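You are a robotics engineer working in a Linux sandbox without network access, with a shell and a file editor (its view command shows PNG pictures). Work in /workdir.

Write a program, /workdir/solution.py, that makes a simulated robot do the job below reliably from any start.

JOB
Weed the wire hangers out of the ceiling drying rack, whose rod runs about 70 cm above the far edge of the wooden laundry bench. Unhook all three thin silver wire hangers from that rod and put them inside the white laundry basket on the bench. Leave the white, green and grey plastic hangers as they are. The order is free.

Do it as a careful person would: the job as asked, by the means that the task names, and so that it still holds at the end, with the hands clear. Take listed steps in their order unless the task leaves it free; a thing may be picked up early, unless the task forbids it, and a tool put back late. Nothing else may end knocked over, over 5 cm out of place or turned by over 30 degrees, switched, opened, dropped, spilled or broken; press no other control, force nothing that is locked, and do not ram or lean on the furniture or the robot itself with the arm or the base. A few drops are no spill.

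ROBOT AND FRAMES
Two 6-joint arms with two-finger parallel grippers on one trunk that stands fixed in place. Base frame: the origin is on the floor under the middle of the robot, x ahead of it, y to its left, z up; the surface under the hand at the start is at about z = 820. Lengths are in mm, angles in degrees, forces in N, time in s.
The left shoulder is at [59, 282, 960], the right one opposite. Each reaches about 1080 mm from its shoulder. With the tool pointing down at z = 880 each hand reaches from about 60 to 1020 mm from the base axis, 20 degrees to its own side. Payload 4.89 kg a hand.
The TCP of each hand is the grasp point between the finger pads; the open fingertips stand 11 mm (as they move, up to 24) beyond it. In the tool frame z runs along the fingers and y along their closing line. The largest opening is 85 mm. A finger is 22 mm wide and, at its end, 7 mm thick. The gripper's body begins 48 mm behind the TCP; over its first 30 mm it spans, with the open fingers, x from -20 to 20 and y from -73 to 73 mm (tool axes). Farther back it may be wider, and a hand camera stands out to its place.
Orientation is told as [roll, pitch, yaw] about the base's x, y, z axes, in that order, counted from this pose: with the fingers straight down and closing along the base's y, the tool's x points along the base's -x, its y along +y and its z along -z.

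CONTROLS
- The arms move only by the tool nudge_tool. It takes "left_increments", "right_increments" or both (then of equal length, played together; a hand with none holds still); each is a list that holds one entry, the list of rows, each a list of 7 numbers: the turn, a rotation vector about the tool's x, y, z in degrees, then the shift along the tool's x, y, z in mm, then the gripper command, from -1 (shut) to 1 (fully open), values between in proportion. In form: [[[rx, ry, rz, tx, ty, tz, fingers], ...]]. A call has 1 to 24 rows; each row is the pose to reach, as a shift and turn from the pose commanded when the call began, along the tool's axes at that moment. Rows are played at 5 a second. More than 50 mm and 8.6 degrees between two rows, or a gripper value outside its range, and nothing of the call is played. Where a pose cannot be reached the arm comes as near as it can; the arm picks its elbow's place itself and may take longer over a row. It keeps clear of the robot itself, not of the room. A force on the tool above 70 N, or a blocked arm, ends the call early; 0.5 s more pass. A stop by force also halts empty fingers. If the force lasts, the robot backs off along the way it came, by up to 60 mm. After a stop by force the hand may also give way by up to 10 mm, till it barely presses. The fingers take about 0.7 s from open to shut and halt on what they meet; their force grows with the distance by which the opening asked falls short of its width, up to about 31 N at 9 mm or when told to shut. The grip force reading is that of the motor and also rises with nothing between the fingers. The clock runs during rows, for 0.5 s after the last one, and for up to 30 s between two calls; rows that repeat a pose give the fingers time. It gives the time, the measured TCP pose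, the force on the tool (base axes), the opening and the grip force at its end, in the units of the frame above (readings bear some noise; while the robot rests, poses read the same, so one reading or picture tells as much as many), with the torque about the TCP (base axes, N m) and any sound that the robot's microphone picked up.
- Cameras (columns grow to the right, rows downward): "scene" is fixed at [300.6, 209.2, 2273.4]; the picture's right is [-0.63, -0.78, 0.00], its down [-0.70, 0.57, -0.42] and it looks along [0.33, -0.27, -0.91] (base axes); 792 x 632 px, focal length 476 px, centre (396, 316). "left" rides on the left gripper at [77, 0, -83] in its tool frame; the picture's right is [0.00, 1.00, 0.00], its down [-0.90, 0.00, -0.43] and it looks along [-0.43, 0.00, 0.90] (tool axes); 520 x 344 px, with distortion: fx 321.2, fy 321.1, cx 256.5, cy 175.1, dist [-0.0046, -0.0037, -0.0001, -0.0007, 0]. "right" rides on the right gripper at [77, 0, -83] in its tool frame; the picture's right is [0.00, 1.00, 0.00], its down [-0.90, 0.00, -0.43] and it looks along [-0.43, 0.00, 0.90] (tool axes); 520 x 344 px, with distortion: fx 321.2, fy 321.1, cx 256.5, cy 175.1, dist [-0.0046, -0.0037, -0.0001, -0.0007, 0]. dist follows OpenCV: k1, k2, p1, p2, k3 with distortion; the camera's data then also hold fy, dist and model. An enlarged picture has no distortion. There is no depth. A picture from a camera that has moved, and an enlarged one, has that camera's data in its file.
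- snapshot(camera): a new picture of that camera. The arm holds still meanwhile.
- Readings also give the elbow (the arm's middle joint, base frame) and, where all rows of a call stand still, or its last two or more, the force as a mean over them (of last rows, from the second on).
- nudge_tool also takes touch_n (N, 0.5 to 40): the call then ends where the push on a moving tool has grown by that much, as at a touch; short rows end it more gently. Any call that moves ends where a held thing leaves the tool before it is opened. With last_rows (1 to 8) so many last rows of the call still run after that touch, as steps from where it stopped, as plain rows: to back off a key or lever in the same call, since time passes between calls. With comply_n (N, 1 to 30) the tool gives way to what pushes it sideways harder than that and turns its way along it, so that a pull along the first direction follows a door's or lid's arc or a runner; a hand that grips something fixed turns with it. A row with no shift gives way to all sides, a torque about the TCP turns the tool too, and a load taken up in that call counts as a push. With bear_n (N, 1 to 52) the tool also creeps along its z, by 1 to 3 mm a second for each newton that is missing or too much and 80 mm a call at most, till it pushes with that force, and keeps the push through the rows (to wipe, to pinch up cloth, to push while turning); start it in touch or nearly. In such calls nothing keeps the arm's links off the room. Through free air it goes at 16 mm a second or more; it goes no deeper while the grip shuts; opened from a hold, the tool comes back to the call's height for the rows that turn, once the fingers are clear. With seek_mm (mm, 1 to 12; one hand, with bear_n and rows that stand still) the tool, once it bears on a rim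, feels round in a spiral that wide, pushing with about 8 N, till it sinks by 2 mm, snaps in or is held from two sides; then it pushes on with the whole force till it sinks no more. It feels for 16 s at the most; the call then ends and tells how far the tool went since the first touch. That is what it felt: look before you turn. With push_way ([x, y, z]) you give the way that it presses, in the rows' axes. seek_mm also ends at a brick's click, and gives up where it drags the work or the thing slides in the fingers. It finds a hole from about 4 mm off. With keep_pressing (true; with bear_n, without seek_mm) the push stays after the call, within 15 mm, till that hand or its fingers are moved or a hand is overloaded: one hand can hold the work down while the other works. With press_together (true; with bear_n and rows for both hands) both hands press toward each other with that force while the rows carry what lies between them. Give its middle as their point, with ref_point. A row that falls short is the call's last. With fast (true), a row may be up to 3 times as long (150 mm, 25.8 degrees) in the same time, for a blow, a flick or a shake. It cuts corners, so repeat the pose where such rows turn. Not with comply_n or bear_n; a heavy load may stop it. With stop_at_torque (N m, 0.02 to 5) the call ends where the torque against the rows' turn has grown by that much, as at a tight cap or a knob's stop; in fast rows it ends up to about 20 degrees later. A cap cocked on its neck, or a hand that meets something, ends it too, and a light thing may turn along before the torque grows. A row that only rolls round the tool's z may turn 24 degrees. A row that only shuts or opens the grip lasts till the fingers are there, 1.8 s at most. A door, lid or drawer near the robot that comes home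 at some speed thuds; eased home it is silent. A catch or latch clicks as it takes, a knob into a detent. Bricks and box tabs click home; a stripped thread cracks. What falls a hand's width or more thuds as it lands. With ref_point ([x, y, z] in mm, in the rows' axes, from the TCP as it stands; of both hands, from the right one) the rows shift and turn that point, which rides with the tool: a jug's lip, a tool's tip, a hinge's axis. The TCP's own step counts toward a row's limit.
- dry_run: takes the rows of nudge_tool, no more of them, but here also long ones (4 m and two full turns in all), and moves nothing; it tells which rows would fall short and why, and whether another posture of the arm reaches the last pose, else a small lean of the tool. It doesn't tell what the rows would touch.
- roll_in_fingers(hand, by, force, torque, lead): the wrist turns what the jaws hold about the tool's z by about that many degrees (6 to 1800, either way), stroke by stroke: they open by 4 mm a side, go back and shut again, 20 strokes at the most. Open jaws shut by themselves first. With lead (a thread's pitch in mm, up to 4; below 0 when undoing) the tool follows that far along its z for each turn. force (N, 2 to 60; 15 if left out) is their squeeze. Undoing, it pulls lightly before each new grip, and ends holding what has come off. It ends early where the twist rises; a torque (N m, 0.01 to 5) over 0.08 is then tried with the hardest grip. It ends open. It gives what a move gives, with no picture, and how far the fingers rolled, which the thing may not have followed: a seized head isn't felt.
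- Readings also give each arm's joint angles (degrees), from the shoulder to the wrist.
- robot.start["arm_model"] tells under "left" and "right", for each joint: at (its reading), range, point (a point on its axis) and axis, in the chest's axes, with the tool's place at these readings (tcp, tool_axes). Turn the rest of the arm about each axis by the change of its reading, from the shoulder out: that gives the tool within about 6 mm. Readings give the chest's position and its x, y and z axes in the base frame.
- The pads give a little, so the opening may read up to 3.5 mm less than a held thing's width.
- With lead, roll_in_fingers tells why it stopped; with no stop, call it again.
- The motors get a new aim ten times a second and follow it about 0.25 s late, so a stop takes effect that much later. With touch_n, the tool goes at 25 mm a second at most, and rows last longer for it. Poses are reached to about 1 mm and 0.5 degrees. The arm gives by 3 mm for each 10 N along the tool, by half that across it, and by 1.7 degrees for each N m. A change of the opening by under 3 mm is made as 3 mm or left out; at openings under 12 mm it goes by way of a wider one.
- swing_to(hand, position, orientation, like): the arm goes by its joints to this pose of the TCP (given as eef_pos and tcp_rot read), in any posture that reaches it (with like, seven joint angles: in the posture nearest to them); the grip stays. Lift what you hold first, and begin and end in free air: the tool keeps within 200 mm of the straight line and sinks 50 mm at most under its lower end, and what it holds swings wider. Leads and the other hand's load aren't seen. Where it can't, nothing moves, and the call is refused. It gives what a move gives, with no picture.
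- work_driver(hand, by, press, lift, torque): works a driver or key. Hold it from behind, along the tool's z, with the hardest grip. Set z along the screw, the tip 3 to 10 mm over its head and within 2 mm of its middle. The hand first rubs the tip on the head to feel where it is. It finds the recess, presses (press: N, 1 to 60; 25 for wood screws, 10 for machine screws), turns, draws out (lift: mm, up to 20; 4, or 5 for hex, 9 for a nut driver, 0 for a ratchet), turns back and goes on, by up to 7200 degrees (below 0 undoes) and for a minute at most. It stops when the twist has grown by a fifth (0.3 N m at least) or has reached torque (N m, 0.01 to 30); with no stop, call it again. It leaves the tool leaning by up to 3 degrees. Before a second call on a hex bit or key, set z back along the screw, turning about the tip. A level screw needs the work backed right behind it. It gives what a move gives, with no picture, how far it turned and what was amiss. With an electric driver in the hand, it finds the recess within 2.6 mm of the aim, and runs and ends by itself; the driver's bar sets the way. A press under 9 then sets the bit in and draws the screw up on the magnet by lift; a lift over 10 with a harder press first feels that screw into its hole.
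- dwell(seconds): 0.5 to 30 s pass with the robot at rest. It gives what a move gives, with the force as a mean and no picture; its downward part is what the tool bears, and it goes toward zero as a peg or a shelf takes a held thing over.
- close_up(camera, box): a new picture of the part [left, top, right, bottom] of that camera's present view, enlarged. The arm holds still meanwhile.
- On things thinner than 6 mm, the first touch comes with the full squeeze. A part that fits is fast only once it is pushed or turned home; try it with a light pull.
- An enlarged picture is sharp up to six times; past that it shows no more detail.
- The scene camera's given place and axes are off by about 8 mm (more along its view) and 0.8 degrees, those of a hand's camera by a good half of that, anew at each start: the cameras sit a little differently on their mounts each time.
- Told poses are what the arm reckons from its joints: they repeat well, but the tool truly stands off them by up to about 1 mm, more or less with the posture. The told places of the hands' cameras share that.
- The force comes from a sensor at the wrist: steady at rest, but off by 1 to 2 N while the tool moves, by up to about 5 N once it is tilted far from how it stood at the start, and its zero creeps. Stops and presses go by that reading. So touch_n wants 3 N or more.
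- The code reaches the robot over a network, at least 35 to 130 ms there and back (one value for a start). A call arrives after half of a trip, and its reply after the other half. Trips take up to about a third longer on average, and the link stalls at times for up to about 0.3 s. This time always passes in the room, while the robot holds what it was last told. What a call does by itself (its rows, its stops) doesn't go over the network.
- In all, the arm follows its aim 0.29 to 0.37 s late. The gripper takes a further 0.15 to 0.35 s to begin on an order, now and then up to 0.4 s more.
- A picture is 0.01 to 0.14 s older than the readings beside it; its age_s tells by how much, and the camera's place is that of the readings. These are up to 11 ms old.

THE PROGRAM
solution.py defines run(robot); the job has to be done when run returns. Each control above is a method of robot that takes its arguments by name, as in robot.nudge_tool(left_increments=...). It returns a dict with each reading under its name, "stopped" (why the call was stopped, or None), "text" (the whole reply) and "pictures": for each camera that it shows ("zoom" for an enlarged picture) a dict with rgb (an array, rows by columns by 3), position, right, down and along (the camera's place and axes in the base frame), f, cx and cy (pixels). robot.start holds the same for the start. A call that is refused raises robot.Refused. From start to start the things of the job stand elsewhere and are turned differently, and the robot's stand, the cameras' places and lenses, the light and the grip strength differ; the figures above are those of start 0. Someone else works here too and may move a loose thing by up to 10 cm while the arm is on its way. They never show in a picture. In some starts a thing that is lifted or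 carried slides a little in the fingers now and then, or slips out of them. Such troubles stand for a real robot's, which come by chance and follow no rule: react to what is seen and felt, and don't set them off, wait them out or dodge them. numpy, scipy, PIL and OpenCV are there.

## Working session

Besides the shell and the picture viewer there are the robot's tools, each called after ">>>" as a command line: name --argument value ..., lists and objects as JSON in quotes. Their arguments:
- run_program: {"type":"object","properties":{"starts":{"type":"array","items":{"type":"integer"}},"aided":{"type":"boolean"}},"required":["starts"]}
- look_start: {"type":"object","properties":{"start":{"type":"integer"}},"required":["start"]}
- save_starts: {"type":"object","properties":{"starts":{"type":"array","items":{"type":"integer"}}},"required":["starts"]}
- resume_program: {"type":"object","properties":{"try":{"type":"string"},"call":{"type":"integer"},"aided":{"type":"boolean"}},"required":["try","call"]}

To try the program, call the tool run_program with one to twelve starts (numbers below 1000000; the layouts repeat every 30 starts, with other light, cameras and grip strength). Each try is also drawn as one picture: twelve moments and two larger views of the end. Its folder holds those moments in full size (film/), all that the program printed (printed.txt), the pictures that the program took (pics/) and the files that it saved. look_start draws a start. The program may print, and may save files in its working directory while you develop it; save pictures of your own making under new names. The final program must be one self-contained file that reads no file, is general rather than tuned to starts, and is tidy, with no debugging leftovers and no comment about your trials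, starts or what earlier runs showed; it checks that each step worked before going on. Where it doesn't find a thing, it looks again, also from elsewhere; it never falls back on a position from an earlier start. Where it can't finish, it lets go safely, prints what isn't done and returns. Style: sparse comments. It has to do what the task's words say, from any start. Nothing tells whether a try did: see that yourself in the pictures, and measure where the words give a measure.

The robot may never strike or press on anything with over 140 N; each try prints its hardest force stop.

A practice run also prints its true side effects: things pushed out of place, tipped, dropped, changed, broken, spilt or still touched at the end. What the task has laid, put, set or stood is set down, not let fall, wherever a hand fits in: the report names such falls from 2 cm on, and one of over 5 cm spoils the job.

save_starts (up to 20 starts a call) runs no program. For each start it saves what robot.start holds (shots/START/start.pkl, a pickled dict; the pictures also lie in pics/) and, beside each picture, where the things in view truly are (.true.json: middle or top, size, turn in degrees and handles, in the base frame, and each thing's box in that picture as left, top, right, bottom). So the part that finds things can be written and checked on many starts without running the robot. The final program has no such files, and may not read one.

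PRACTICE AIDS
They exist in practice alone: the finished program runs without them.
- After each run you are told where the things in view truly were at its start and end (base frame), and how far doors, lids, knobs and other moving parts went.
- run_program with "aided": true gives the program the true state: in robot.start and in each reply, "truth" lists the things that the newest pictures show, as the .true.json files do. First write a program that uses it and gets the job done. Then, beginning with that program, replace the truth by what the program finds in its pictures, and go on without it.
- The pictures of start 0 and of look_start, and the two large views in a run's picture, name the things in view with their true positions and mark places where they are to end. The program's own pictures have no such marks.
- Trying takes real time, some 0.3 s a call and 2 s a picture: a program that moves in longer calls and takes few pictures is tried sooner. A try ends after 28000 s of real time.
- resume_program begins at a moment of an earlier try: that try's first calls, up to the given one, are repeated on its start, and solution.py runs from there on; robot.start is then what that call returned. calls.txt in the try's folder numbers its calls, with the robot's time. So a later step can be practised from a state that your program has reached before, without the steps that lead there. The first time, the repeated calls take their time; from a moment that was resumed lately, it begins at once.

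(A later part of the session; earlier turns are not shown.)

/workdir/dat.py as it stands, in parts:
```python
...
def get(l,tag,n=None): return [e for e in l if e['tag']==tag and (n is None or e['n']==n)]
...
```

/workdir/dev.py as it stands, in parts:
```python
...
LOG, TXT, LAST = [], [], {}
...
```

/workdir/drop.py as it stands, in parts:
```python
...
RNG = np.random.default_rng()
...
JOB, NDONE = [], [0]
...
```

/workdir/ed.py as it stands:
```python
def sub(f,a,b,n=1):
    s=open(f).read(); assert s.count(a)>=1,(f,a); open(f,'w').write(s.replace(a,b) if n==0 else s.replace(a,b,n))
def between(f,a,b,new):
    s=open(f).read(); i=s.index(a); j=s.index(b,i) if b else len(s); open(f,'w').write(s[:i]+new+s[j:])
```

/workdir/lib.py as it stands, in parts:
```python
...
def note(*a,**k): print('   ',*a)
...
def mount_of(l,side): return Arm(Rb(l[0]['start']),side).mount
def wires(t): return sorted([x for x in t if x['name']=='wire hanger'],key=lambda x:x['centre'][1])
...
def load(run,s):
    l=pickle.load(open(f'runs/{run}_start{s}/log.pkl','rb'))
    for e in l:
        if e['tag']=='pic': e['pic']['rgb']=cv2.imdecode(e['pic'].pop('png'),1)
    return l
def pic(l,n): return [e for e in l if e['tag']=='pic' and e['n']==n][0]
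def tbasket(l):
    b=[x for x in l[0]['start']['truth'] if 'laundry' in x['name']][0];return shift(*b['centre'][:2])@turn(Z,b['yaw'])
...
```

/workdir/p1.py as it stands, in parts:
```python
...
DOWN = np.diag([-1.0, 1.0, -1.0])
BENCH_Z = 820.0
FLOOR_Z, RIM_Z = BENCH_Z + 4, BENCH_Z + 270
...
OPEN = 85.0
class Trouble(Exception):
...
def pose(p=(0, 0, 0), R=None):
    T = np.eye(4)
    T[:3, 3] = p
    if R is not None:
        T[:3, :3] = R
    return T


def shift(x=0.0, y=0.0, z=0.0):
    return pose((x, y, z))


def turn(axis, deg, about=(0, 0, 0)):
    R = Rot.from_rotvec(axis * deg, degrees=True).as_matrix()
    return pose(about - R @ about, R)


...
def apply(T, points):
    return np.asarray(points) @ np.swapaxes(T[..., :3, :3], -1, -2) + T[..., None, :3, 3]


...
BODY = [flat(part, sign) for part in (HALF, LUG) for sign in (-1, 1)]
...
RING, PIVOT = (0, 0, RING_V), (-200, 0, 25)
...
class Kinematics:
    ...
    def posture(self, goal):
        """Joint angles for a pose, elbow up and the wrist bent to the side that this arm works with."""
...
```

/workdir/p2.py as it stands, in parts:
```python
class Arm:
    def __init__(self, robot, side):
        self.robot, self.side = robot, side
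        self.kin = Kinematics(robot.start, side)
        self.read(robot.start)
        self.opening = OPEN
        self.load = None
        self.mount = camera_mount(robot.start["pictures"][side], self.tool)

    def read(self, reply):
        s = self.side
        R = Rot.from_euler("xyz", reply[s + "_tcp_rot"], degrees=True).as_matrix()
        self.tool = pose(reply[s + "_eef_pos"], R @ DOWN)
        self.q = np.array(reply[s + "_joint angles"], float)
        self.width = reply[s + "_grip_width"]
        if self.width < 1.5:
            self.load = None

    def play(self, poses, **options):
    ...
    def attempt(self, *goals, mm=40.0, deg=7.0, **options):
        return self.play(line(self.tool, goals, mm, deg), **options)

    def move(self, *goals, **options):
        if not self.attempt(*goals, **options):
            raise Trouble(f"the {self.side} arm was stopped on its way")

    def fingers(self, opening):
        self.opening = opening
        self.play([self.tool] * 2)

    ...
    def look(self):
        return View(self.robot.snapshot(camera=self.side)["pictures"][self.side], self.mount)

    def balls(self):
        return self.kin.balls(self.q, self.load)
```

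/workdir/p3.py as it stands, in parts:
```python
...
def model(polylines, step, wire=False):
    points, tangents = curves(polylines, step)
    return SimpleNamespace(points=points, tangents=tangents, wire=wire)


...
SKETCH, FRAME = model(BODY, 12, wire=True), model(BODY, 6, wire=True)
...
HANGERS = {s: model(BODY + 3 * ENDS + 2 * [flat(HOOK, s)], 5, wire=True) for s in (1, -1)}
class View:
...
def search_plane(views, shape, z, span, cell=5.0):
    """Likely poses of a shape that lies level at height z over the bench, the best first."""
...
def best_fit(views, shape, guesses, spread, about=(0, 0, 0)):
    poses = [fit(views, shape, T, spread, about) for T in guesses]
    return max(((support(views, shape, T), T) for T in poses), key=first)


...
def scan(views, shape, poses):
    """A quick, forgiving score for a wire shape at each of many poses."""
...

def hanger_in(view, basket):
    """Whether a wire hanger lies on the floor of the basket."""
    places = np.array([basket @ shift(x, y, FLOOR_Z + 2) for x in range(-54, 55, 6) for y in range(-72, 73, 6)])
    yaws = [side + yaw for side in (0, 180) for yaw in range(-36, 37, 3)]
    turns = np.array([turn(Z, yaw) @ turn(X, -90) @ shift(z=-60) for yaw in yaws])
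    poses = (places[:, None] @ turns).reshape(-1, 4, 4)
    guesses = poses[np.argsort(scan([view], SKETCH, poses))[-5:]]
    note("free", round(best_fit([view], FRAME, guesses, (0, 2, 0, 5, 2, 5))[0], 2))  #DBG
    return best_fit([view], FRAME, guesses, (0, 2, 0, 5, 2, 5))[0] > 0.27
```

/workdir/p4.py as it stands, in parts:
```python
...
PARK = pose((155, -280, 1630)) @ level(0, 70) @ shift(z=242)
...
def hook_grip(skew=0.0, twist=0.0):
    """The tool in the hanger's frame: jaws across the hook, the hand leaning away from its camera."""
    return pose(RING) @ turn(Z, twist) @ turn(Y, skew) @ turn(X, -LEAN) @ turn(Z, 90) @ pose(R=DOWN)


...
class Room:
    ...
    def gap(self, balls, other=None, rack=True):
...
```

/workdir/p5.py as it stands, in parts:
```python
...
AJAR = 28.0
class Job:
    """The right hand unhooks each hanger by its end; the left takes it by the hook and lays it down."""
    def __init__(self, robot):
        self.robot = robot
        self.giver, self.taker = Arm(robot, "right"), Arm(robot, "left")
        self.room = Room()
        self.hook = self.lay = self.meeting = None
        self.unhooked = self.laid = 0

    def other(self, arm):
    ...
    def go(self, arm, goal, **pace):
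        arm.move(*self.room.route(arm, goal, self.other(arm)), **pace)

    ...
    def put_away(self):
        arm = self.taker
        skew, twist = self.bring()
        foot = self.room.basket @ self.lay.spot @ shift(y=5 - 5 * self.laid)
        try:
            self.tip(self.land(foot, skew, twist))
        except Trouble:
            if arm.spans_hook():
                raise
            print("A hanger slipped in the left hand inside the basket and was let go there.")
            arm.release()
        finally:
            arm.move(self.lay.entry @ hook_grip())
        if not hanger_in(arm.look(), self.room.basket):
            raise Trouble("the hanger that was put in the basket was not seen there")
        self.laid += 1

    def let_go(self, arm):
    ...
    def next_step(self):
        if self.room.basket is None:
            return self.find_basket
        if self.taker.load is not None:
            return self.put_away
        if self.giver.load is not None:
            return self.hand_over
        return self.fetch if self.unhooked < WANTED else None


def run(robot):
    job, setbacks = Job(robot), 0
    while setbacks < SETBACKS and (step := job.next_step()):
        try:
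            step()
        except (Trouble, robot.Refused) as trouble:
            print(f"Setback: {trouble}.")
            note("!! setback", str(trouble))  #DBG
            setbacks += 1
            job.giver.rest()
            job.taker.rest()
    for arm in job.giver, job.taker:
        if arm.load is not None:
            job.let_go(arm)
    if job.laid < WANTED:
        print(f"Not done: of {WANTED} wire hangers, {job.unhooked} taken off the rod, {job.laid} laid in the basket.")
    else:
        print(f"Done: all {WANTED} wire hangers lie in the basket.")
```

```bash
cd /workdir && cat > v3.py <<'EOF'
from lib import *
import sys
LYING = shift(y=-60) @ turn(X, -90)
OUTLINE = model([apply(LYING, part) for part in BODY], 5)
def hangers_lying(views):
    guesses = [T @ shift(z=BENCH_Z + 5) @ LYING for T in search_plane(views, OUTLINE, BENCH_Z + 5, 360, 4.0)]
    fits = [best_fit(views, FRAME, [H], (1, 1.5, 1, 4, 4, 4)) for H in guesses]
    return [(s,H,k) for k,(s,H) in enumerate(fits)]
for s in map(int,sys.argv[2:]):
    l=load(sys.argv[1],s); m=mount_of(l,'left')
    idx=[k for k,e in enumerate(l) if e['tag']=='search' and l[k-1]['cam']=='left']
    for j in range(0,len(idx),3):
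        es=[l[k-1] for k in idx[j:j+3]]
        views=[View(e['pic'],m) for e in es]
        t0=time.process_time(); r=hangers_lying(views); dt=time.process_time()-t0
        tr={tuple(w['centre']):w for e in es for w in wires(e['truth']) if w['centre'][2]<1300}
        print(s,j,round(dt,1),'truth',[tuple(map(int,k)) for k in tr])
        print('    ',[(round(sc,2),k,tuple(apply(H,[(0,0,83)])[0].astype(int).tolist())) for sc,H,k in sorted(r,key=first,reverse=True)[:5]])
EOF
python v3.py 053 0 1 2 4 5 7 15 17 27 2>&1 | sed 's/np.float64//g'
```

```text
0 0 5.3 truth [(458, 408, 827)]
     [(0.31, 6, (463, 660, 826)), (0.31, 1, (456, 406, 821)), (0.19, 14, (507, 552, 821)), (0.18, 19, (84, 40, 822)), (0.18, 8, (486, 350, 826))]
0 3 5.0 truth [(371, 245, 826), (458, 408, 827)]
     [(0.32, 2, (369, 244, 822)), (0.32, 4, (455, 406, 820)), (0.3, 5, (456, 662, 824)), (0.19, 1, (570, 494, 822)), (0.19, 13, (83, 38, 821))]
0 6 8.3 truth [(314, 208, 828), (371, 243, 826), (465, 412, 828)]
     [(0.31, 5, (462, 661, 823)), (0.31, 2, (370, 240, 815)), (0.31, 9, (484, 664, 823)), (0.28, 1, (463, 411, 821)), (0.18, 18, (83, 37, 821))]
1 0 8.2 truth [(302, 88, 822)]
     [(0.57, 1, (304, 91, 812)), (0.23, 0, (575, 432, 826)), (0.2, 17, (324, 32, 817)), (0.19, 15, (575, 474, 822)), (0.18, 6, (575, 363, 824))]
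1 3 7.4 truth [(494, -96, 823), (302, 88, 822)]
     [(0.55, 2, (304, 91, 813)), (0.39, 1, (498, -92, 813)), (0.19, 0, (575, 422, 827)), (0.18, 8, (575, 362, 824)), (0.16, 11, (409, 422, 824))]
1 6 6.2 truth [(495, -95, 823), (418, -89, 828), (302, 90, 822)]
     [(0.5, 1, (304, 92, 817)), (0.41, 3, (423, -81, 827)), (0.35, 2, (497, -91, 813)), (0.21, 0, (575, 431, 823)), (0.2, 13, (325, 32, 820))]
2 0 7.7 truth [(374, -165, 826)]
     [(0.61, 1, (371, -167, 824)), (0.35, 16, (238, -286, 828)), (0.35, 10, (429, 826, 828)), (0.27, 11, (519, 829, 825)), (0.22, 14, (364, 666, 820))]
2 3 3.9 truth [(677, -196, 822), (364, -168, 830), (373, -162, 826)]
     [(0.51, 1, (371, -164, 825)), (0.4, 12, (420, 832, 820)), (0.32, 9, (519, 830, 822)), (0.31, 17, (531, 829, 823)), (0.25, 16, (391, 665, 821))]
4 0 3.4 truth [(326, -160, 826)]
     [(0.59, 0, (331, -160, 821)), (0.31, 9, (511, -149, 821)), (0.28, 3, (473, -75, 819)), (0.28, 13, (363, -222, 821)), (0.26, 1, (578, 631, 828))]
4 3 4.5 truth [(351, -166, 830), (327, -151, 826)]
     [(0.52, 0, (330, -150, 824)), (0.49, 2, (356, -167, 826)), (0.27, 7, (480, -77, 825)), (0.26, 11, (357, -208, 824)), (0.25, 1, (578, 629, 825))]
4 6 5.4 truth [(350, -166, 830), (392, -165, 834), (325, -152, 826)]
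     [(0.48, 3, (329, -151, 821)), (0.4, 0, (355, -166, 823)), (0.35, 2, (398, -164, 830)), (0.24, 1, (577, 630, 829)), (0.22, 18, (311, -193, 824))]
5 0 5.0 truth [(452, 46, 925)]
     [(0.53, 7, (419, 835, 824)), (0.46, 8, (516, 836, 822)), (0.45, 11, (471, 837, 820)), (0.34, 15, (391, 667, 826)), (0.27, 1, (480, 670, 822))]
5 3 5.1 truth [(840, -261, 844), (452, 46, 925)]
     [(0.52, 3, (414, 834, 825)), (0.46, 12, (465, 836, 822)), (0.46, 6, (524, 833, 826)), (0.35, 10, (377, 669, 824)), (0.34, 13, (391, 666, 827))]
5 6 6.3 truth [(840, -261, 844), (426, 38, 1010), (449, 42, 926)]
     [(0.54, 11, (416, 836, 821)), (0.5, 14, (519, 835, 822)), (0.48, 10, (472, 837, 820)), (0.35, 9, (393, 668, 823)), (0.3, 1, (482, 670, 822))]
7 0 6.6 truth [(434, -3, 933)]
     [(0.21, 0, (570, 426, 824)), (0.18, 19, (165, 513, 821)), (0.16, 4, (508, 437, 824)), (0.16, 15, (403, 417, 826)), (0.16, 2, (569, 360, 825))]
7 3 5.1 truth [(599, -303, 825), (434, -3, 933)]
     [(0.21, 0, (569, 426, 822)), (0.19, 18, (156, 509, 824)), (0.17, 6, (508, 437, 823)), (0.15, 13, (569, 490, 825)), (0.14, 12, (404, 475, 824))]
7 6 5.0 truth [(599, -303, 825), (412, -71, 948), (433, -14, 933)]
     [(0.22, 0, (570, 425, 824)), (0.18, 13, (163, 510, 824)), (0.18, 19, (404, 416, 825)), (0.17, 6, (509, 437, 823)), (0.17, 10, (404, 474, 824))]
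15 0 7.3 truth [(375, -119, 826)]
     [(0.59, 0, (375, -119, 824)), (0.47, 5, (432, 830, 826)), (0.47, 13, (433, 833, 822)), (0.45, 19, (524, 834, 822)), (0.44, 8, (523, 832, 824))]
15 3 5.9 truth [(375, -119, 826), (256, 26, 953)]
     [(0.56, 0, (376, -118, 825)), (0.47, 12, (432, 831, 826)), (0.44, 17, (522, 834, 822)), (0.44, 8, (521, 836, 820)), (0.44, 16, (477, 837, 819))]
15 6 5.2 truth [(631, -134, 822), (375, -119, 826), (256, 26, 953)]
     [(0.57, 0, (376, -118, 823)), (0.48, 13, (426, 835, 823)), (0.47, 7, (428, 831, 827)), (0.41, 14, (526, 835, 822)), (0.41, 6, (527, 833, 826))]
17 0 4.5 truth [(294, -120, 922)]
     [(0.25, 0, (574, 630, 829)), (0.22, 4, (254, -29, 825)), (0.21, 10, (253, -133, 827)), (0.2, 5, (254, 4, 827)), (0.19, 13, (169, 601, 824))]
17 3 4.5 truth [(295, -121, 921), (477, 9, 978)]
     [(0.25, 0, (574, 620, 829)), (0.24, 5, (254, -29, 827)), (0.23, 9, (253, -123, 824)), (0.22, 17, (162, 601, 825)), (0.21, 8, (255, 10, 826))]
17 6 4.6 truth [(376, -184, 835), (446, -149, 851), (472, -28, 937)]
     [(0.4, 1, (379, -184, 819)), (0.29, 2, (452, -160, 830)), (0.24, 0, (574, 627, 829)), (0.22, 10, (254, -29, 826)), (0.2, 18, (255, 56, 825))]
27 0 5.0 truth [(402, -177, 826)]
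     [(0.53, 0, (399, -180, 823)), (0.28, 8, (253, -91, 824)), (0.26, 1, (570, 626, 823)), (0.24, 13, (263, -60, 824)), (0.18, 7, (327, -73, 825))]
27 3 4.9 truth [(402, -177, 826), (389, 49, 1025)]
     [(0.47, 0, (399, -179, 826)), (0.27, 14, (254, -86, 826)), (0.25, 1, (570, 616, 824)), (0.22, 13, (262, -60, 827)), (0.2, 9, (506, 619, 820))]
27 6 8.9 truth [(402, -177, 826), (660, -26, 822), (388, 49, 1025)]
     [(0.49, 0, (399, -180, 824)), (0.32, 12, (661, -27, 819)), (0.27, 13, (254, -88, 826)), (0.26, 6, (262, -60, 825)), (0.25, 1, (570, 612, 821))]
```

```bash
cd /workdir && grep -E "search left|dropped" runs/053_start1/log.txt | cut -c1-140 && grep -E "search left|dropped" runs/053_start0/log.txt | cut -c1-140 && cat > exp2.py <<'EOF'
LYING = shift(y=-60) @ turn(X, -90)
OUTLINE = model([apply(LYING, part) for part in BODY], 5)
def real_run(robot):
    import base64
    st = pickle.loads(base64.b64decode(ST))
    job = Job(robot); arm = job.taker; room = job.room
    arm.mount = st['mount']; room.basket = st['basket']; room.rod = np.array([940, 1503.])
    views = [arm.look()]
    guesses = [T @ shift(z=BENCH_Z + 2) @ LYING for T in search_plane(views, OUTLINE, BENCH_Z + 2, 360, 4.0)[:6]]
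    sc, H = best_fit(views, FRAME, guesses, (0, 1.5, 0, 4, 0, 4)); note('found', sc, H=H)
    G = pose(RING) @ turn(X, 90) @ turn(Z, 90) @ pose(R=DOWN) @ shift(z=-16.5)
    opts = []
    for a in (0, 180):
        q = arm.kin.posture(H @ G @ turn(Z, a))
        note('opt', a, q, q is not None and room.gap(arm.kin.balls(q)))
    job.go(arm, shift(z=330) @ H @ G)
    for h in (170, 60):
        arm.move(shift(z=h) @ H @ G); views.append(arm.look())
        sc, H, hook = max((best_fit(views[1:], HANGERS[s], [H], (.5, 1.5, .5, 4, 1.5, 4), RING) + (s,) for s in (1, -1)), key=first); note('near', sc, hook, H=H)
    T = H @ G; T[2, 3] = BENCH_Z + 18.5
    arm.opening = 66
    arm.move(shift(z=15) @ T); ok = arm.attempt(T, mm=2, touch_n=4); note('down', ok, arm.tool[2, 3], LAST['left_contact_force'])
    arm.fingers(0); note('shut', arm.width, arm.tool[2, 3], LAST['left_contact_force']); arm.look()
    for h in (40, 150, 330, 330, 330):
        arm.attempt(shift(z=h) @ T, mm=20); arm.look(); note('up', h, arm.width, H=H)
        if h == 330: robot.dwell(seconds=8)
    print('\n'.join(TXT))
EOF
cat > mk2.py <<'EOF'
from lib import *
import sys,base64
l=load(sys.argv[1],int(sys.argv[2]))
st=dict(mount=mount_of(l,'left'),rmount=mount_of(l,'right'),basket=tbasket(l))
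s=''.join(open(f).read() for f in 'p1.py p2.py p3.py p4.py p5.py dev.py'.split())+'\nST=%r\n'%base64.b64encode(pickle.dumps(st))+open(sys.argv[3]).read()
open('solution.py','w').write(s)
EOF
python mk2.py 053 1 exp2.py
```

```text
 39   87.1 !! dropped left [ 423.7   29.4 1327.6] 0.0
 50  118.7 search left 560 330 [(array([302.,  88., 822.]), 31.0, 90, [820.0, 824.0])]
 50  118.7 !! search left 600 60 the left hand cannot reach its goal
 52  121.6 search left 330 30 [(array([302.,  88., 822.]), 31.0, 90, [820.0, 824.0])]
 54  123.8 search left 300 290 [(array([302.,  88., 822.]), 31.0, 90, [820.0, 824.0])]
 74  167.7 !! dropped right [ 391.1 -139.4 1301.9] 0.0
 79  178.5 search left 560 330 [(array([302.,  88., 822.]), 31.0, 90, [820.0, 824.0]), (array([494., -96., 823.]), 163.0, 91, [818.0, 829.0]
 79  178.5 !! search left 600 60 the left hand cannot reach its goal
 81  181.3 search left 330 30 [(array([302.,  88., 822.]), 31.0, 90, [820.0, 824.0]), (array([494., -96., 823.]), 163.0, 91, [818.0, 829.0])
 83  183.5 search left 300 290 [(array([302.,  88., 822.]), 31.0, 90, [820.0, 824.0]), (array([494., -96., 823.]), 163.0, 91, [818.0, 829.0]
120  258.5 !! dropped left [ 373.4    3.7 1335.7] 0.0
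125  264.7 search left 560 330 [(array([302.,  90., 822.]), 32.0, 90, [820.0, 824.0]), (array([495., -95., 823.]), 163.0, 91, [818.0, 829.0]
125  264.7 !! search left 600 60 the left hand cannot reach its goal
127  267.5 search left 330 30 [(array([302.,  90., 822.]), 32.0, 90, [820.0, 824.0]), (array([495., -95., 823.]), 163.0, 91, [818.0, 829.0])
129  269.9 search left 300 290 [(array([302.,  90., 822.]), 32.0, 90, [820.0, 824.0]), (array([495., -95., 823.]), 163.0, 91, [818.0, 829.0]
 34   81.1 !! dropped right [ 371.    41.9 1307.9] 0.0
 44   99.8 search left 560 330 [(array([458., 408., 827.]), 17.0, 91, [818.0, 836.0])]
 44   99.8 !! search left 600 60 the left hand cannot reach its goal
 46  102.6 search left 330 30 [(array([458., 408., 827.]), 17.0, 91, [818.0, 836.0])]
 48  104.8 search left 300 290 [(array([458., 408., 827.]), 17.0, 91, [818.0, 836.0])]
 81  171.3 !! dropped left [ 504.7  172.5 1372. ] 0.0
 90  193.5 search left 560 330 [(array([458., 408., 827.]), 18.0, 90, [819.0, 836.0]), (array([371., 245., 826.]), -172.0, 92, [814.0, 838.0
 90  193.5 !! search left 600 60 the left hand cannot reach its goal
 92  196.3 search left 330 30 [(array([458., 408., 827.]), 18.0, 90, [819.0, 836.0]), (array([371., 245., 826.]), -172.0, 92, [814.0, 838.0]
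 94  198.5 search left 300 290 [(array([458., 408., 827.]), 18.0, 90, [819.0, 836.0]), (array([371., 245., 826.]), -172.0, 92, [814.0, 838.0
131  276.7 !! dropped left [ 480.3  146.7 1343.1] 0.0
136  282.0 search left 560 330 [(array([465., 412., 828.]), 12.0, 90, [819.0, 836.0]), (array([371., 243., 826.]), -173.0, 92, [814.0, 837.0
136  282.0 !! search left 600 60 the left hand cannot reach its goal
138  284.8 search left 330 30 [(array([465., 412., 828.]), 12.0, 90, [819.0, 836.0]), (array([371., 243., 826.]), -173.0, 92, [814.0, 837.0]
140  287.0 search left 300 290 [(array([465., 412., 828.]), 12.0, 90, [819.0, 836.0]), (array([371., 243., 826.]), -173.0, 92, [814.0, 837.0
```

>>> resume_program --try "053_start1" --call 52 --aided true

```text
start 1: the program ran to its end; ended at 122 s after 0 calls; force stops 0; side effects: none; picture: runs/054_start1/film.png
truly, at the start (base frame, mm): wire hanger middle [940.0, -397.0, 1409.0], turned 4.0 degrees; laundry basket middle [357.0, -420.0, 955.0], turned 89.0 degrees; wire hanger middle [940.0, -310.0, 1409.0], turned 163.0 degrees; wire hanger middle [940.0, -241.0, 1409.0], turned -17.0 degrees; plastic hanger middle [592.0, 415.0, 823.0], turned -90.0 degrees; plastic hanger middle [940.0, 289.0, 1410.0], turned 3.0 degrees; sponge middle [300.0, 300.0, 836.0]
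truly, at the end (base frame, mm): wire hanger middle [302.0, 88.0, 822.0], turned 31.0 degrees; laundry basket middle [357.0, -420.0, 955.0], turned 89.0 degrees; wire hanger middle [940.0, -310.0, 1409.0], turned 163.0 degrees; wire hanger middle [940.0, -241.0, 1409.0], turned -17.0 degrees
truly, parts that move: right rack extension slides from -190 (shut) to 120 (open) mm: 0 at the start, 0 to 0 on the way, 0 at the end
Traceback (most recent call last):
  File "solution.py", line 1052, in run
    try: real_run(Spy(robot))
         ~~~~~~~~^^^^^^^^^^^^
  File "solution.py", line 1063, in real_run
    job = Job(robot); arm = job.taker; room = job.room
  File "solution.py", line 746, in __init__
    self.giver, self.taker = Arm(robot, "right"), Arm(robot, "left")
                             ~~~^^^^^^^^^^^^^^^^
  File "solution.py", line 213, in __init__
    self.mount = camera_mount(robot.start["pictures"][side], self.tool)
                              ~~~~~~~~~~~~~~~~~~~~~~~^^^^^^
KeyError: 'right'
```

```bash
cd /workdir && cat > mk2.py <<'EOF'
from lib import *
import sys,base64
l=load(sys.argv[1],int(sys.argv[2]))
s0=l[0]['start']
st=dict(left=mount_of(l,'left'),right=mount_of(l,'right'),basket=tbasket(l),extra={k:s0[k] for k in ('arm_model','chest position','chest axes')})
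pre='''
import base64
ST = pickle.loads(base64.b64decode(%r))
def camera_mount(picture, tool): return ST[picture]
def resumed(robot):
    robot.start = {**robot.dwell(seconds=0.5), **ST['extra'], 'pictures': {'left': 'left', 'right': 'right'}}
    job = Job(robot); job.room.basket = ST['basket']; job.room.rod = np.array([940, 1503.])
    return job
'''%base64.b64encode(pickle.dumps(st))
s=''.join(open(f).read() for f in 'p1.py p2.py p3.py p4.py p5.py dev.py'.split())+pre+open(sys.argv[3]).read()
open('solution.py','w').write(s)
EOF
python - <<'EOF'
from ed import *
between('exp2.py',"    import base64","    views = [arm.look()]","    job = resumed(robot); arm = job.taker; room = job.room\n")
EOF
python mk2.py 053 1 exp2.py
```

```text
(no output)
```

>>> resume_program --try "053_start1" --call 52 --aided true

```text
start 1: the program ran to its end; ended at 173 s after 24 calls; force stops 0; side effects: none; picture: runs/055_start1/film.png
truly, at the start (base frame, mm): wire hanger middle [940.0, -397.0, 1409.0], turned 4.0 degrees; laundry basket middle [357.0, -420.0, 955.0], turned 89.0 degrees; wire hanger middle [940.0, -310.0, 1409.0], turned 163.0 degrees; wire hanger middle [940.0, -241.0, 1409.0], turned -17.0 degrees; plastic hanger middle [592.0, 415.0, 823.0], turned -90.0 degrees; plastic hanger middle [940.0, 289.0, 1410.0], turned 3.0 degrees; sponge middle [300.0, 300.0, 836.0]
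truly, at the end (base frame, mm): wire hanger middle [302.0, 90.0, 822.0], turned 30.0 degrees; laundry basket middle [357.0, -420.0, 955.0], turned 89.0 degrees; wire hanger middle [940.0, -310.0, 1409.0], turned 163.0 degrees; wire hanger middle [940.0, -241.0, 1409.0], turned -17.0 degrees; sponge middle [300.0, 300.0, 836.0]; fan swing button middle [284.0, 458.0, 836.0], slid to -0.0 (shut 0.0, open 2.0)
truly, parts that move: fan swing button slides from 0 (shut) to 2 (open) mm: -0 at the start, -0 to -0 on the way, -0 at the end; fan speed button slides from 0 (shut) to 2 (open) mm: -0 at the start, -0 to -0 on the way, -0 at the end; fan remote power button slides from 0 (shut) to 2 (open) mm: -0 at the start, -0 to -0 on the way, -0 at the end
  2  122.7 found 0.5545092503687638 err [-5.1 -0.  -2.2] -0.8 90 [820.0, 824.0]
  2  122.7 opt 0 [ 27.5  -7.3   0.  147.6 140.2  90.  149.4] 93.53209843779382
  2  122.7 opt 180 [ 27.6  -7.3   0.  147.6 140.2  90.  -30.6] 93.60579353940156
  5  131.7 near 0.6316401786871472 1 err [-0.5 -3.4 -0.4] -0.6 90 [820.0, 824.0]
  7  133.1 near 0.6694364383576954 1 err [-0.5 -4.1 -0.5] -0.6 90 [820.0, 824.0]
  9  136.8 down True 838.3 [0.1, -0.4, 0.8]
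 10  139.4 shut 53.6 840.2 [-0.8, -0.7, 6.0]
 12  140.7 !! ['stopped in row 2 (left hand): the held thing left the tool; the commanded pose is now the measured one']
 12  140.7 short left stopped in row 2 (left hand): the held thing left the tool; th 2 0 [-0.1, -0.2, 0.2]
 13  140.7 up 40 38.8 err [ 0.5 -4.1  1.3] -1.6 90 [820.0, 824.0]
 15  142.7 up 150 0.0 err [ 0.5 -4.1  1.3] -1.6 90 [820.0, 824.0]
 17  145.3 up 330 0.0 err [ 0.5 -4.1  1.3] -1.6 90 [820.0, 824.0]
 20  154.8 up 330 0.0 err [ 0.5 -4.1  1.3] -1.6 90 [820.0, 824.0]
 23  164.4 up 330 0.0 err [ 0.5 -4.1  1.3] -1.6 90 [820.0, 824.0]
```

```bash
cd /workdir && cat > v4.py <<'EOF'
from lib import *
import sys
l=load(sys.argv[1],int(sys.argv[2]))
ims=[pic(l,int(n))['pic']['rgb'] for n in sys.argv[3:]]
ims=[np.clip(i*min(2,130/i.mean()),0,255).astype('u1') for i in ims]
while len(ims)%3: ims.append(ims[0]*0)
cv2.imwrite('/tmp/v.png',np.vstack([np.hstack(ims[k:k+3]) for k in range(0,len(ims),3)])[...,::-1])
EOF
python v4.py 055 1 7 11 13
```

```text
(no output)
```

View /tmp/v.png

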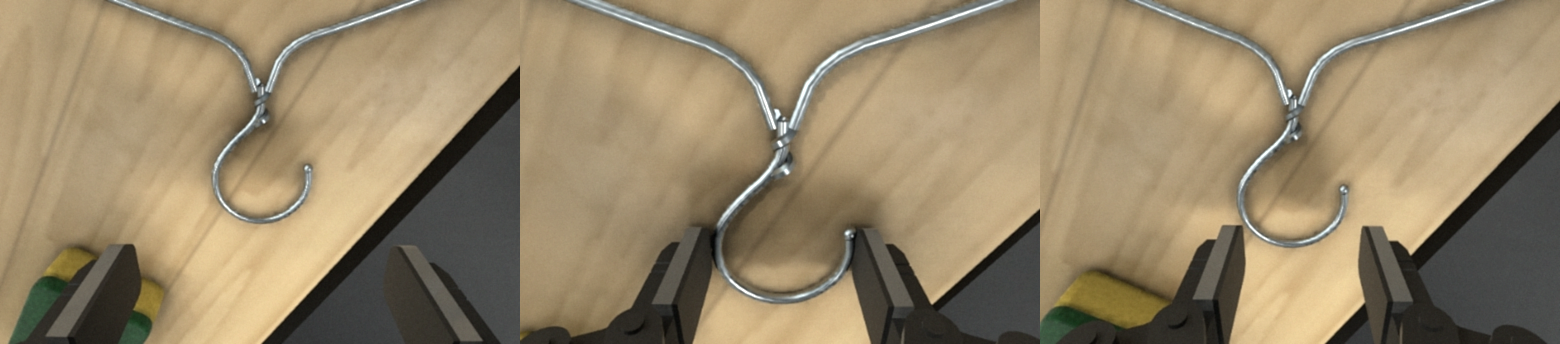

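```bash
cd /workdir && cat > exp2.py <<'EOF'
LYING = shift(y=-60) @ turn(X, -90)
OUTLINE = model([apply(LYING, part) for part in BODY], 5)
def real_run(robot):
  job = resumed(robot); arm = job.taker; room = job.room; home = arm.tool
  for u, v, a in ((0, 0, 90), (70, 79.2, 90 + 20.6), (0, 124, 0)):
    arm.opening = OPEN; job.go(arm, home)
    views = [arm.look()]
    guesses = [T @ shift(z=BENCH_Z + 2) @ LYING for T in search_plane(views, OUTLINE, BENCH_Z + 2, 360, 4.0)[:6]]
    sc, H = best_fit(views, FRAME, guesses, (0, 1.5, 0, 4, 0, 4)); note('found', sc, H=H)
    G = shift(u, 0, v) @ turn(Y, a) @ turn(X, 90) @ turn(Z, 90) @ pose(R=DOWN) @ shift(z=-21.5)
    G = min((G, G @ turn(Z, 180)), key=lambda G: abs(arm.kin.posture(H @ G)[6]))
    job.go(arm, shift(z=330) @ H @ G)
    for h in (170, 80):
        arm.move(shift(z=h) @ H @ G); views.append(arm.look())
        sc, H = best_fit(views[1:], FRAME, [H], (0, 1.5, 0, 4, 0, 4), RING); note('near', sc, H=H)
    T = H @ G
    arm.opening = AJAR
    arm.move(shift(z=15) @ T); ok = arm.attempt(T, mm=2, touch_n=4); note('down', ok, arm.tool[2, 3], LAST['left_contact_force'])
    arm.fingers(0); note('shut', arm.width, arm.tool[2, 3], LAST['left_contact_force']); arm.look()
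    for h in (40, 150, 330, 330):
        arm.attempt(shift(z=h) @ T, mm=15); arm.look(); note('up', h, arm.width, H=H)
        if arm.width < 1.5: break
        if h == 330: robot.dwell(seconds=12)
    arm.attempt(shift(z=3) @ T, mm=15); arm.look(); note('back', arm.width, H=H)
    arm.fingers(AJAR); arm.move(shift(z=200) @ T)
  print('\n'.join(TXT))
EOF
python mk2.py 053 1 exp2.py
```

```text
(no output)
```

>>> resume_program --try "053_start1" --call 52 --aided true

```text
start 1: the program ran to its end; ended at 190 s after 52 calls; force stops 0; side effects: none; picture: runs/056_start1/film.png
truly, at the start (base frame, mm): wire hanger middle [940.0, -397.0, 1409.0], turned 4.0 degrees; laundry basket middle [357.0, -420.0, 955.0], turned 89.0 degrees; wire hanger middle [940.0, -310.0, 1409.0], turned 163.0 degrees; wire hanger middle [940.0, -241.0, 1409.0], turned -17.0 degrees; plastic hanger middle [592.0, 415.0, 823.0], turned -90.0 degrees; plastic hanger middle [940.0, 289.0, 1410.0], turned 3.0 degrees; sponge middle [300.0, 300.0, 836.0]
truly, at the end (base frame, mm): wire hanger middle [306.0, 92.0, 822.0], turned 33.0 degrees; laundry basket middle [357.0, -420.0, 955.0], turned 89.0 degrees; wire hanger middle [940.0, -310.0, 1409.0], turned 163.0 degrees; wire hanger middle [940.0, -241.0, 1409.0], turned -17.0 degrees
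truly, parts that move: fan remote power button slides from 0 (shut) to 2 (open) mm: -0 at the start, -0 to -0 on the way, -0 at the end; fan speed button slides from 0 (shut) to 2 (open) mm: -0 at the start, -0 to -0 on the way, -0 at the end; fan swing button slides from 0 (shut) to 2 (open) mm: -0 at the start, -0 to -0 on the way, -0 at the end
  3  123.6 found 0.555524956960734 err [-5.1 -0.  -2.2] -0.8 90 [820.0, 824.0]
  6  130.2 near 0.6386894325286651 err [ 1.4 -0.  -0.6] -0.4 90 [820.0, 824.0]
  8  131.7 near 0.6779264946091447 err [ 1.4 -0.  -0.6] -0.4 90 [820.0, 824.0]
 10  135.9 down True 843.9 [0.2, -0.7, 0.7]
 11  137.6 shut 4.0 844.3 [0.5, -0.6, 1.9]
 13  138.9 !! ['stopped in row 3 (left hand): the held thing left the tool; the commanded pose is now the measured one']
 13  138.9 short left stopped in row 3 (left hand): the held thing left the tool; th 7 0 [0.1, -0.7, 0.1]
 14  138.9 up 40 0.0 err [ 1.4 -0.  -0.6] -0.4 90 [820.0, 824.0]
 16  140.3 back 0.0 err [ 1.4 -0.  -0.6] -0.4 90 [820.0, 824.0]
 20  146.5 found 0.5141584628965138 err [-4.7 -0.  -3.9] -0.8 90 [820.0, 824.0]
 23  152.9 near 0.6196054110261097 err [ 0.9 -0.  -3.1] 0.2 90 [820.0, 824.0]
 25  154.3 near 0.63823421162865 err [ 0.9 -0.  -3.1] 0.2 90 [820.0, 824.0]
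 27  158.6 down True 844.0 [-0.5, -0.4, 0.5]
 28  160.3 shut 4.0 844.3 [-0.4, -0.1, 1.8]
 30  161.6 !! ['stopped in row 3 (left hand): the held thing left the tool; the commanded pose is now the measured one']
 30  161.6 short left stopped in row 3 (left hand): the held thing left the tool; th 1 0 [0.2, -0.5, 0.4]
 31  161.6 up 40 0.0 err [ 1.  -0.  -0.8] -0.8 90 [820.0, 824.0]
 33  163.0 back 0.0 err [ 1.  -0.  -0.8] -0.8 90 [820.0, 824.0]
 37  169.0 found 0.484072936127837 err [-3.5 -0.  -3.4] -1.1 90 [820.0, 824.0]
 40  176.1 near 0.6129396967182201 err [-4.9 -0.  -0.8] -0.8 90 [820.0, 824.0]
 42  177.5 near 0.5825795534317906 err [-4.8 -0.  -0.8] -0.8 90 [820.0, 824.0]
 44  181.8 down True 843.7 [0.3, -0.5, 1.2]
 45  183.5 shut 0.0 847.5 [-2.8, 0.9, 12.7]
 47  184.7 !! ['stopped in row 3 (left hand): the held thing left the tool; the commanded pose is now the measured one']
 47  184.7 short left stopped in row 3 (left hand): the held thing left the tool; th 6 0 [0.1, 0.4, -0.3]
 48  184.7 up 40 0.0 err [ 1.3 -0.  -2.1] 2.2 90 [820.0, 824.0]
 50  186.1 back 0.0 err [ 1.3 -0.  -2.1] 2.2 90 [820.0, 824.0]
```

```bash
cd /workdir && python - <<'EOF'
from ed import *
sub('exp2.py',"for u, v, a in ((0, 0, 90), (70, 79.2, 90 + 20.6), (0, 124, 0)):","for u, v, a, depth, op in ((0, 0, 90, 18.5, 0), (0, 0, 90, 18.5, 2.5), (0, 124, 0, 18.5, 0), (0, 0, 90, 15, 0)):")
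sub('exp2.py',"shift(z=-21.5)","shift(z=-depth)")
sub('exp2.py',"ok = arm.attempt(T, mm=2, touch_n=4)","ok = arm.attempt(T, mm=2)")
sub('exp2.py',"arm.fingers(0); note('shut'","arm.fingers(op); note('shut'")
sub('exp2.py',"for h in (40, 150, 330, 330):","for h in (5, 12, 40, 150, 330, 330):")
EOF
python mk2.py 053 1 exp2.py
```

```text
(no output)
```

>>> resume_program --try "053_start1" --call 52 --aided true

```text
start 1: the program ran to its end; ended at 223 s after 85 calls; force stops 0; side effects: none; picture: runs/057_start1/film.png
truly, at the start (base frame, mm): wire hanger middle [940.0, -397.0, 1409.0], turned 4.0 degrees; laundry basket middle [357.0, -420.0, 955.0], turned 89.0 degrees; wire hanger middle [940.0, -310.0, 1409.0], turned 163.0 degrees; wire hanger middle [940.0, -241.0, 1409.0], turned -17.0 degrees; plastic hanger middle [592.0, 415.0, 823.0], turned -90.0 degrees; plastic hanger middle [940.0, 289.0, 1410.0], turned 3.0 degrees; sponge middle [300.0, 300.0, 836.0]
truly, at the end (base frame, mm): wire hanger middle [306.0, 84.0, 822.0], turned 36.0 degrees; laundry basket middle [357.0, -420.0, 955.0], turned 89.0 degrees; wire hanger middle [940.0, -310.0, 1409.0], turned 163.0 degrees; wire hanger middle [940.0, -241.0, 1409.0], turned -17.0 degrees
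truly, parts that move: fan swing button slides from 0 (shut) to 2 (open) mm: -0 at the start, -0 to -0 on the way, -0 at the end; fan speed button slides from 0 (shut) to 2 (open) mm: -0 at the start, -0 to -0 on the way, -0 at the end; fan remote power button slides from 0 (shut) to 2 (open) mm: -0 at the start, -0 to -0 on the way, -0 at the end
0.5 90 [820.0, 824.0]
 31  160.4 down True 843.5 [0.0, -1.8, 8.6]
 32  162.8 shut 4.0 843.9 [-1.2, 1.0, 9.8]
 35  163.7 up 5 4.0 err [ 3.5 -0.  -0.3] 0.5 90 [820.0, 824.0]
 37  164.7 up 12 4.0 err [ 3.1 -4.   1. ] 0.5 92 [820.0, 832.0]
 38  166.2 !! ['stopped in row 2 (left hand): the held thing left the tool; the commanded pose is now the measured one']
 38  166.2 short left stopped in row 2 (left hand): the held thing left the tool; th 1 1 [0.3, -0.1, 0.7]
 39  166.2 up 40 1.1 err [ 1.9 -0.  -2.9] -0.5 90 [820.0, 824.0]
 41  167.6 back 2.1 err [ 1.9 -0.  -2.9] -0.5 90 [820.0, 824.0]
 45  174.5 found 0.500096626321851 err [ 0.8 -0.  -3.6] -0.0 90 [820.0, 824.0]
 48  181.4 near 0.517416549417816 err [-2.1 -0.  -2.1] 0.4 90 [820.0, 824.0]
 50  182.8 near 0.541004839228462 err [-2.7 -0.  -1.8] 0.1 90 [820.0, 824.0]
 52  187.1 down True 843.6 [-1.7, 1.1, 8.9]
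 53  188.8 shut 13.7 844.2 [-1.4, 0.5, 9.5]
 56  189.8 up 5 12.7 err [ 2.2 -0.  -3.4] 5.1 90 [820.0, 824.0]
 57  190.8 !! ['stopped in row 1 (left hand): the held thing left the tool; the commanded pose is now the measured one']
 57  190.8 short left stopped in row 1 (left hand): the held thing left the tool; th 3 1 [0.1, -0.7, 0.8]
 58  190.8 up 12 0.0 err [ 2.7 -0.  -2.5] 7.1 90 [820.0, 824.0]
 60  191.8 back 0.0 err [ 2.7 -0.  -2.5] 7.1 90 [820.0, 824.0]
 64  198.5 found 0.4861128227273698 err [ 1.6 -0.  -2.3] -0.1 90 [820.0, 824.0]
 67  204.4 near 0.6395372129896227 err [ 2.8 -0.  -0.9] 0.4 90 [820.0, 824.0]
 69  205.8 near 0.6815954922376118 err [ 2.3 -0.   0.3] -0.2 90 [820.0, 824.0]
 71  210.1 settle left 6 [ 38.1  15.2   0.  121.4 136.5  90.   75.3] []
 71  210.1 down True 843.4 [-2.4, 2.0, 15.8]
 72  212.2 shut 4.0 843.9 [-2.8, 1.3, 18.3]
 75  213.2 up 5 4.0 err [ 1.7 -0.  -0.5] -0.2 90 [820.0, 824.0]
 76  214.2 settle left 5 [ 38.1  15.1   0.  121.4 136.5  90.1  75.6] []
 77  214.2 up 12 4.0 err [ 1.7 -0.  -0.5] -0.2 90 [820.0, 824.0]
 79  215.5 up 40 4.0 err [  1.5 -16.    0.9] -0.2 99 [818.0, 858.0]
 80  217.1 !! ['stopped in row 4 (left hand): the held thing left the tool; the commanded pose is now the measured one']
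 80  217.1 short left stopped in row 4 (left hand): the held thing left the tool; th 60 0 [0.2, -0.1, 0.1]
 81  217.1 up 150 0.0 err [ 0.3 -0.  -0.6] -1.2 90 [820.0, 824.0]
 82  219.1 settle left 7 [ 38.1  14.7   0.  121.4 136.3  90.1  75. ] []
 83  219.1 back 0.0 err [ 0.3 -0.  -0.6] -1.2 90 [820.0, 824.0]
 85  223.3 settle left 7 [ 38.    0.6   0.  106.1 106.5  89.9  75.4] []
```

```bash
cd /workdir && python - <<'EOF'
from ed import *
sub('p2.py','''        if self.width < 1.5:
            self.load = None
''','''        if self.load is not None and self.width < 1.5:
            print(f"A hanger has slipped out of the {s} hand.")
            self.load = None
''')
sub('p2.py','''        self.read(robot.start)
        self.opening = OPEN
        self.load = None
''','''        self.opening = OPEN
        self.load = None
        self.read(robot.start)
''')
between('p3.py','def hanger_in(',None,'''def hanger_in(view, basket, before=None):
    """Whether a wire hanger lies in the basket, other than those that an earlier view shows."""
    places = np.array([basket @ shift(x, y, FLOOR_Z + 2) for x, y in itertools.product(range(-78, 79, 6), repeat=2)])
    yaws = [side + yaw for side in (0, 180) for yaw in range(-42, 43, 3)]
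    turns = np.array([turn(Z, yaw) @ turn(X, -90) @ shift(z=-60) for yaw in yaws])
    poses = (places[:, None] @ turns).reshape(-1, 4, 4)
    scores = scan([view], SKETCH, poses) - (scan([before], SKETCH, poses) if before else 0)
    score, H = best_fit([view], FRAME, poses[np.argsort(scores)[-5:]], (3, 2, 3, 5, 10, 5))
    note("free", round(score, 2), before and round(best_fit([before], FRAME, [H], (0, 0.5, 0, 2, 0, 2))[0], 2))  #DBG
    return score > 0.27 and (not before or score > 0.15 + best_fit([before], FRAME, [H], (0, 0.5, 0, 2, 0, 2))[0])
''')
sub('p5.py','''        self.hook = self.lay = self.meeting = None
        self.unhooked = self.laid = 0
''','''        self.hook = self.lay = self.meeting = self.contents = None
        self.unhooked = self.laid = self.lost = 0
''')
sub('p5.py','''        if not hanger_in(arm.look(), self.room.basket):
            raise Trouble("the hanger that was put in the basket was not seen there")
        self.laid += 1
''','''        self.count_in()

    def count_in(self, before=None):
        view = self.taker.look()
        seen = hanger_in(view, self.room.basket, before)
        if seen:
            self.laid, self.contents = self.laid + 1, view
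        return seen

    def search(self):
        """Look in the basket for a hanger that is in neither hand."""
        self.giver.opening = self.taker.opening = OPEN
        self.go(self.giver, PARK)
        for aside in (0, 50, -40):
            self.go(self.taker, self.lay.entry @ shift(y=aside) @ hook_grip())
            if self.count_in(self.contents):
                print("The missing hanger lies in the basket.")
                return
        print("The missing hanger was not found again.")
        self.lost += 1
''')
sub('p5.py','''        return self.fetch if''','''        if self.unhooked > self.laid + self.lost:
            return self.search
        return self.fetch if''')
sub('p5.py','{job.laid} laid in the basket.','{job.laid} seen in the basket.')
EOF
cat > exp3.py <<'EOF'
def PLAN():
    k = int(RNG.choice([2, 3, 4, 6, 8, 10, 11, 11, 11]))
    if RNG.random() < 0.5: NDONE[0] = 1
    return [k]
EOF
cat p1.py p2.py p3.py p4.py p5.py dev.py drop.py exp3.py > solution.py; python -c "import ast;ast.parse(open('solution.py').read())"
```

```text
(no output)
```

```bash
cd /workdir && cat > v5.py <<'EOF'
from lib import *
import lib,glob,re
OUT=[]
lib.note=lambda *a,**k: OUT.append(tuple(None if x is None else float(x) for x in a[1:]))
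for d in sorted(glob.glob('runs/047_*')):
    run,s=re.findall(r'(\d+)_start(\d+)',d)[0]
    l=load(run,s); m=mount_of(l,'left'); B=None; res=[]; prev=None; first_=True
    for k,e in enumerate(l):
        if e.get('B') is not None: B=e['B']
        if e['tag']=='pic': last=e
        if e['tag']=='basket check' and first_:
            first_=False; r=hanger_in(View(last['pic'],m),B); res.append(('empty',r,OUT[-1][0]))
        if e['tag']=='free':
            v=View(last['pic'],m); t0=time.process_time(); r=hanger_in(v,B); dt=time.process_time()-t0; res.append((bool(r),OUT[-1][0]))
            if prev: r=hanger_in(v,B,prev); res.append(('new',bool(r),OUT[-1]))
            prev=v
    print(s,round(dt,1),res)
EOF
python v5.py | sed 's/np.False_/False/g;s/np.True_/True/g'
```

```text
120 2.0 [('empty', True, 0.32), (True, 0.64), (True, 0.44), ('new', False, (0.46, 0.47)), (True, 0.44), ('new', False, (0.45, 0.45))]
123 2.6 [('empty', True, 0.29), (True, 0.57), (True, 0.46), ('new', True, (0.31, 0.12)), (True, 0.53), ('new', True, (0.42, 0.11))]
137 2.7 [('empty', True, 0.29), (True, 0.5), (True, 0.5), ('new', False, (0.5, 0.51)), (True, 0.42), ('new', False, (0.42, 0.48))]
139 2.6 [('empty', True, 0.31), (True, 0.64), (True, 0.56), ('new', True, (0.56, 0.05)), (True, 0.48), ('new', False, (0.48, 0.33))]
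148 2.4 [('empty', True, 0.28), (True, 0.62), (True, 0.63), ('new', False, (0.63, 0.62)), (True, 0.5), ('new', False, (0.49, 0.63))]
151 2.1 [('empty', False, 0.26), (True, 0.61), (True, 0.59), ('new', False, (0.59, 0.61)), (True, 0.45), ('new', False, (0.45, 0.53))]
164 2.1 [('empty', True, 0.41), (True, 0.63), (True, 0.61), ('new', True, (0.62, 0.07)), (True, 0.57), ('new', True, (0.41, 0.08))]
48 2.4 [('empty', True, 0.38), (True, 0.57), (True, 0.61), ('new', False, (0.61, 0.57)), (True, 0.54), ('new', False, (0.53, 0.59))]
```

```bash
cd /workdir && sed -i 's/return score > 0.27 and/return score > 0.36 and/' p3.py && cat p1.py p2.py p3.py p4.py p5.py dev.py drop.py exp3.py > solution.py; python -c "import ast;ast.parse(open('solution.py').read())"
```

```text
(no output)
```

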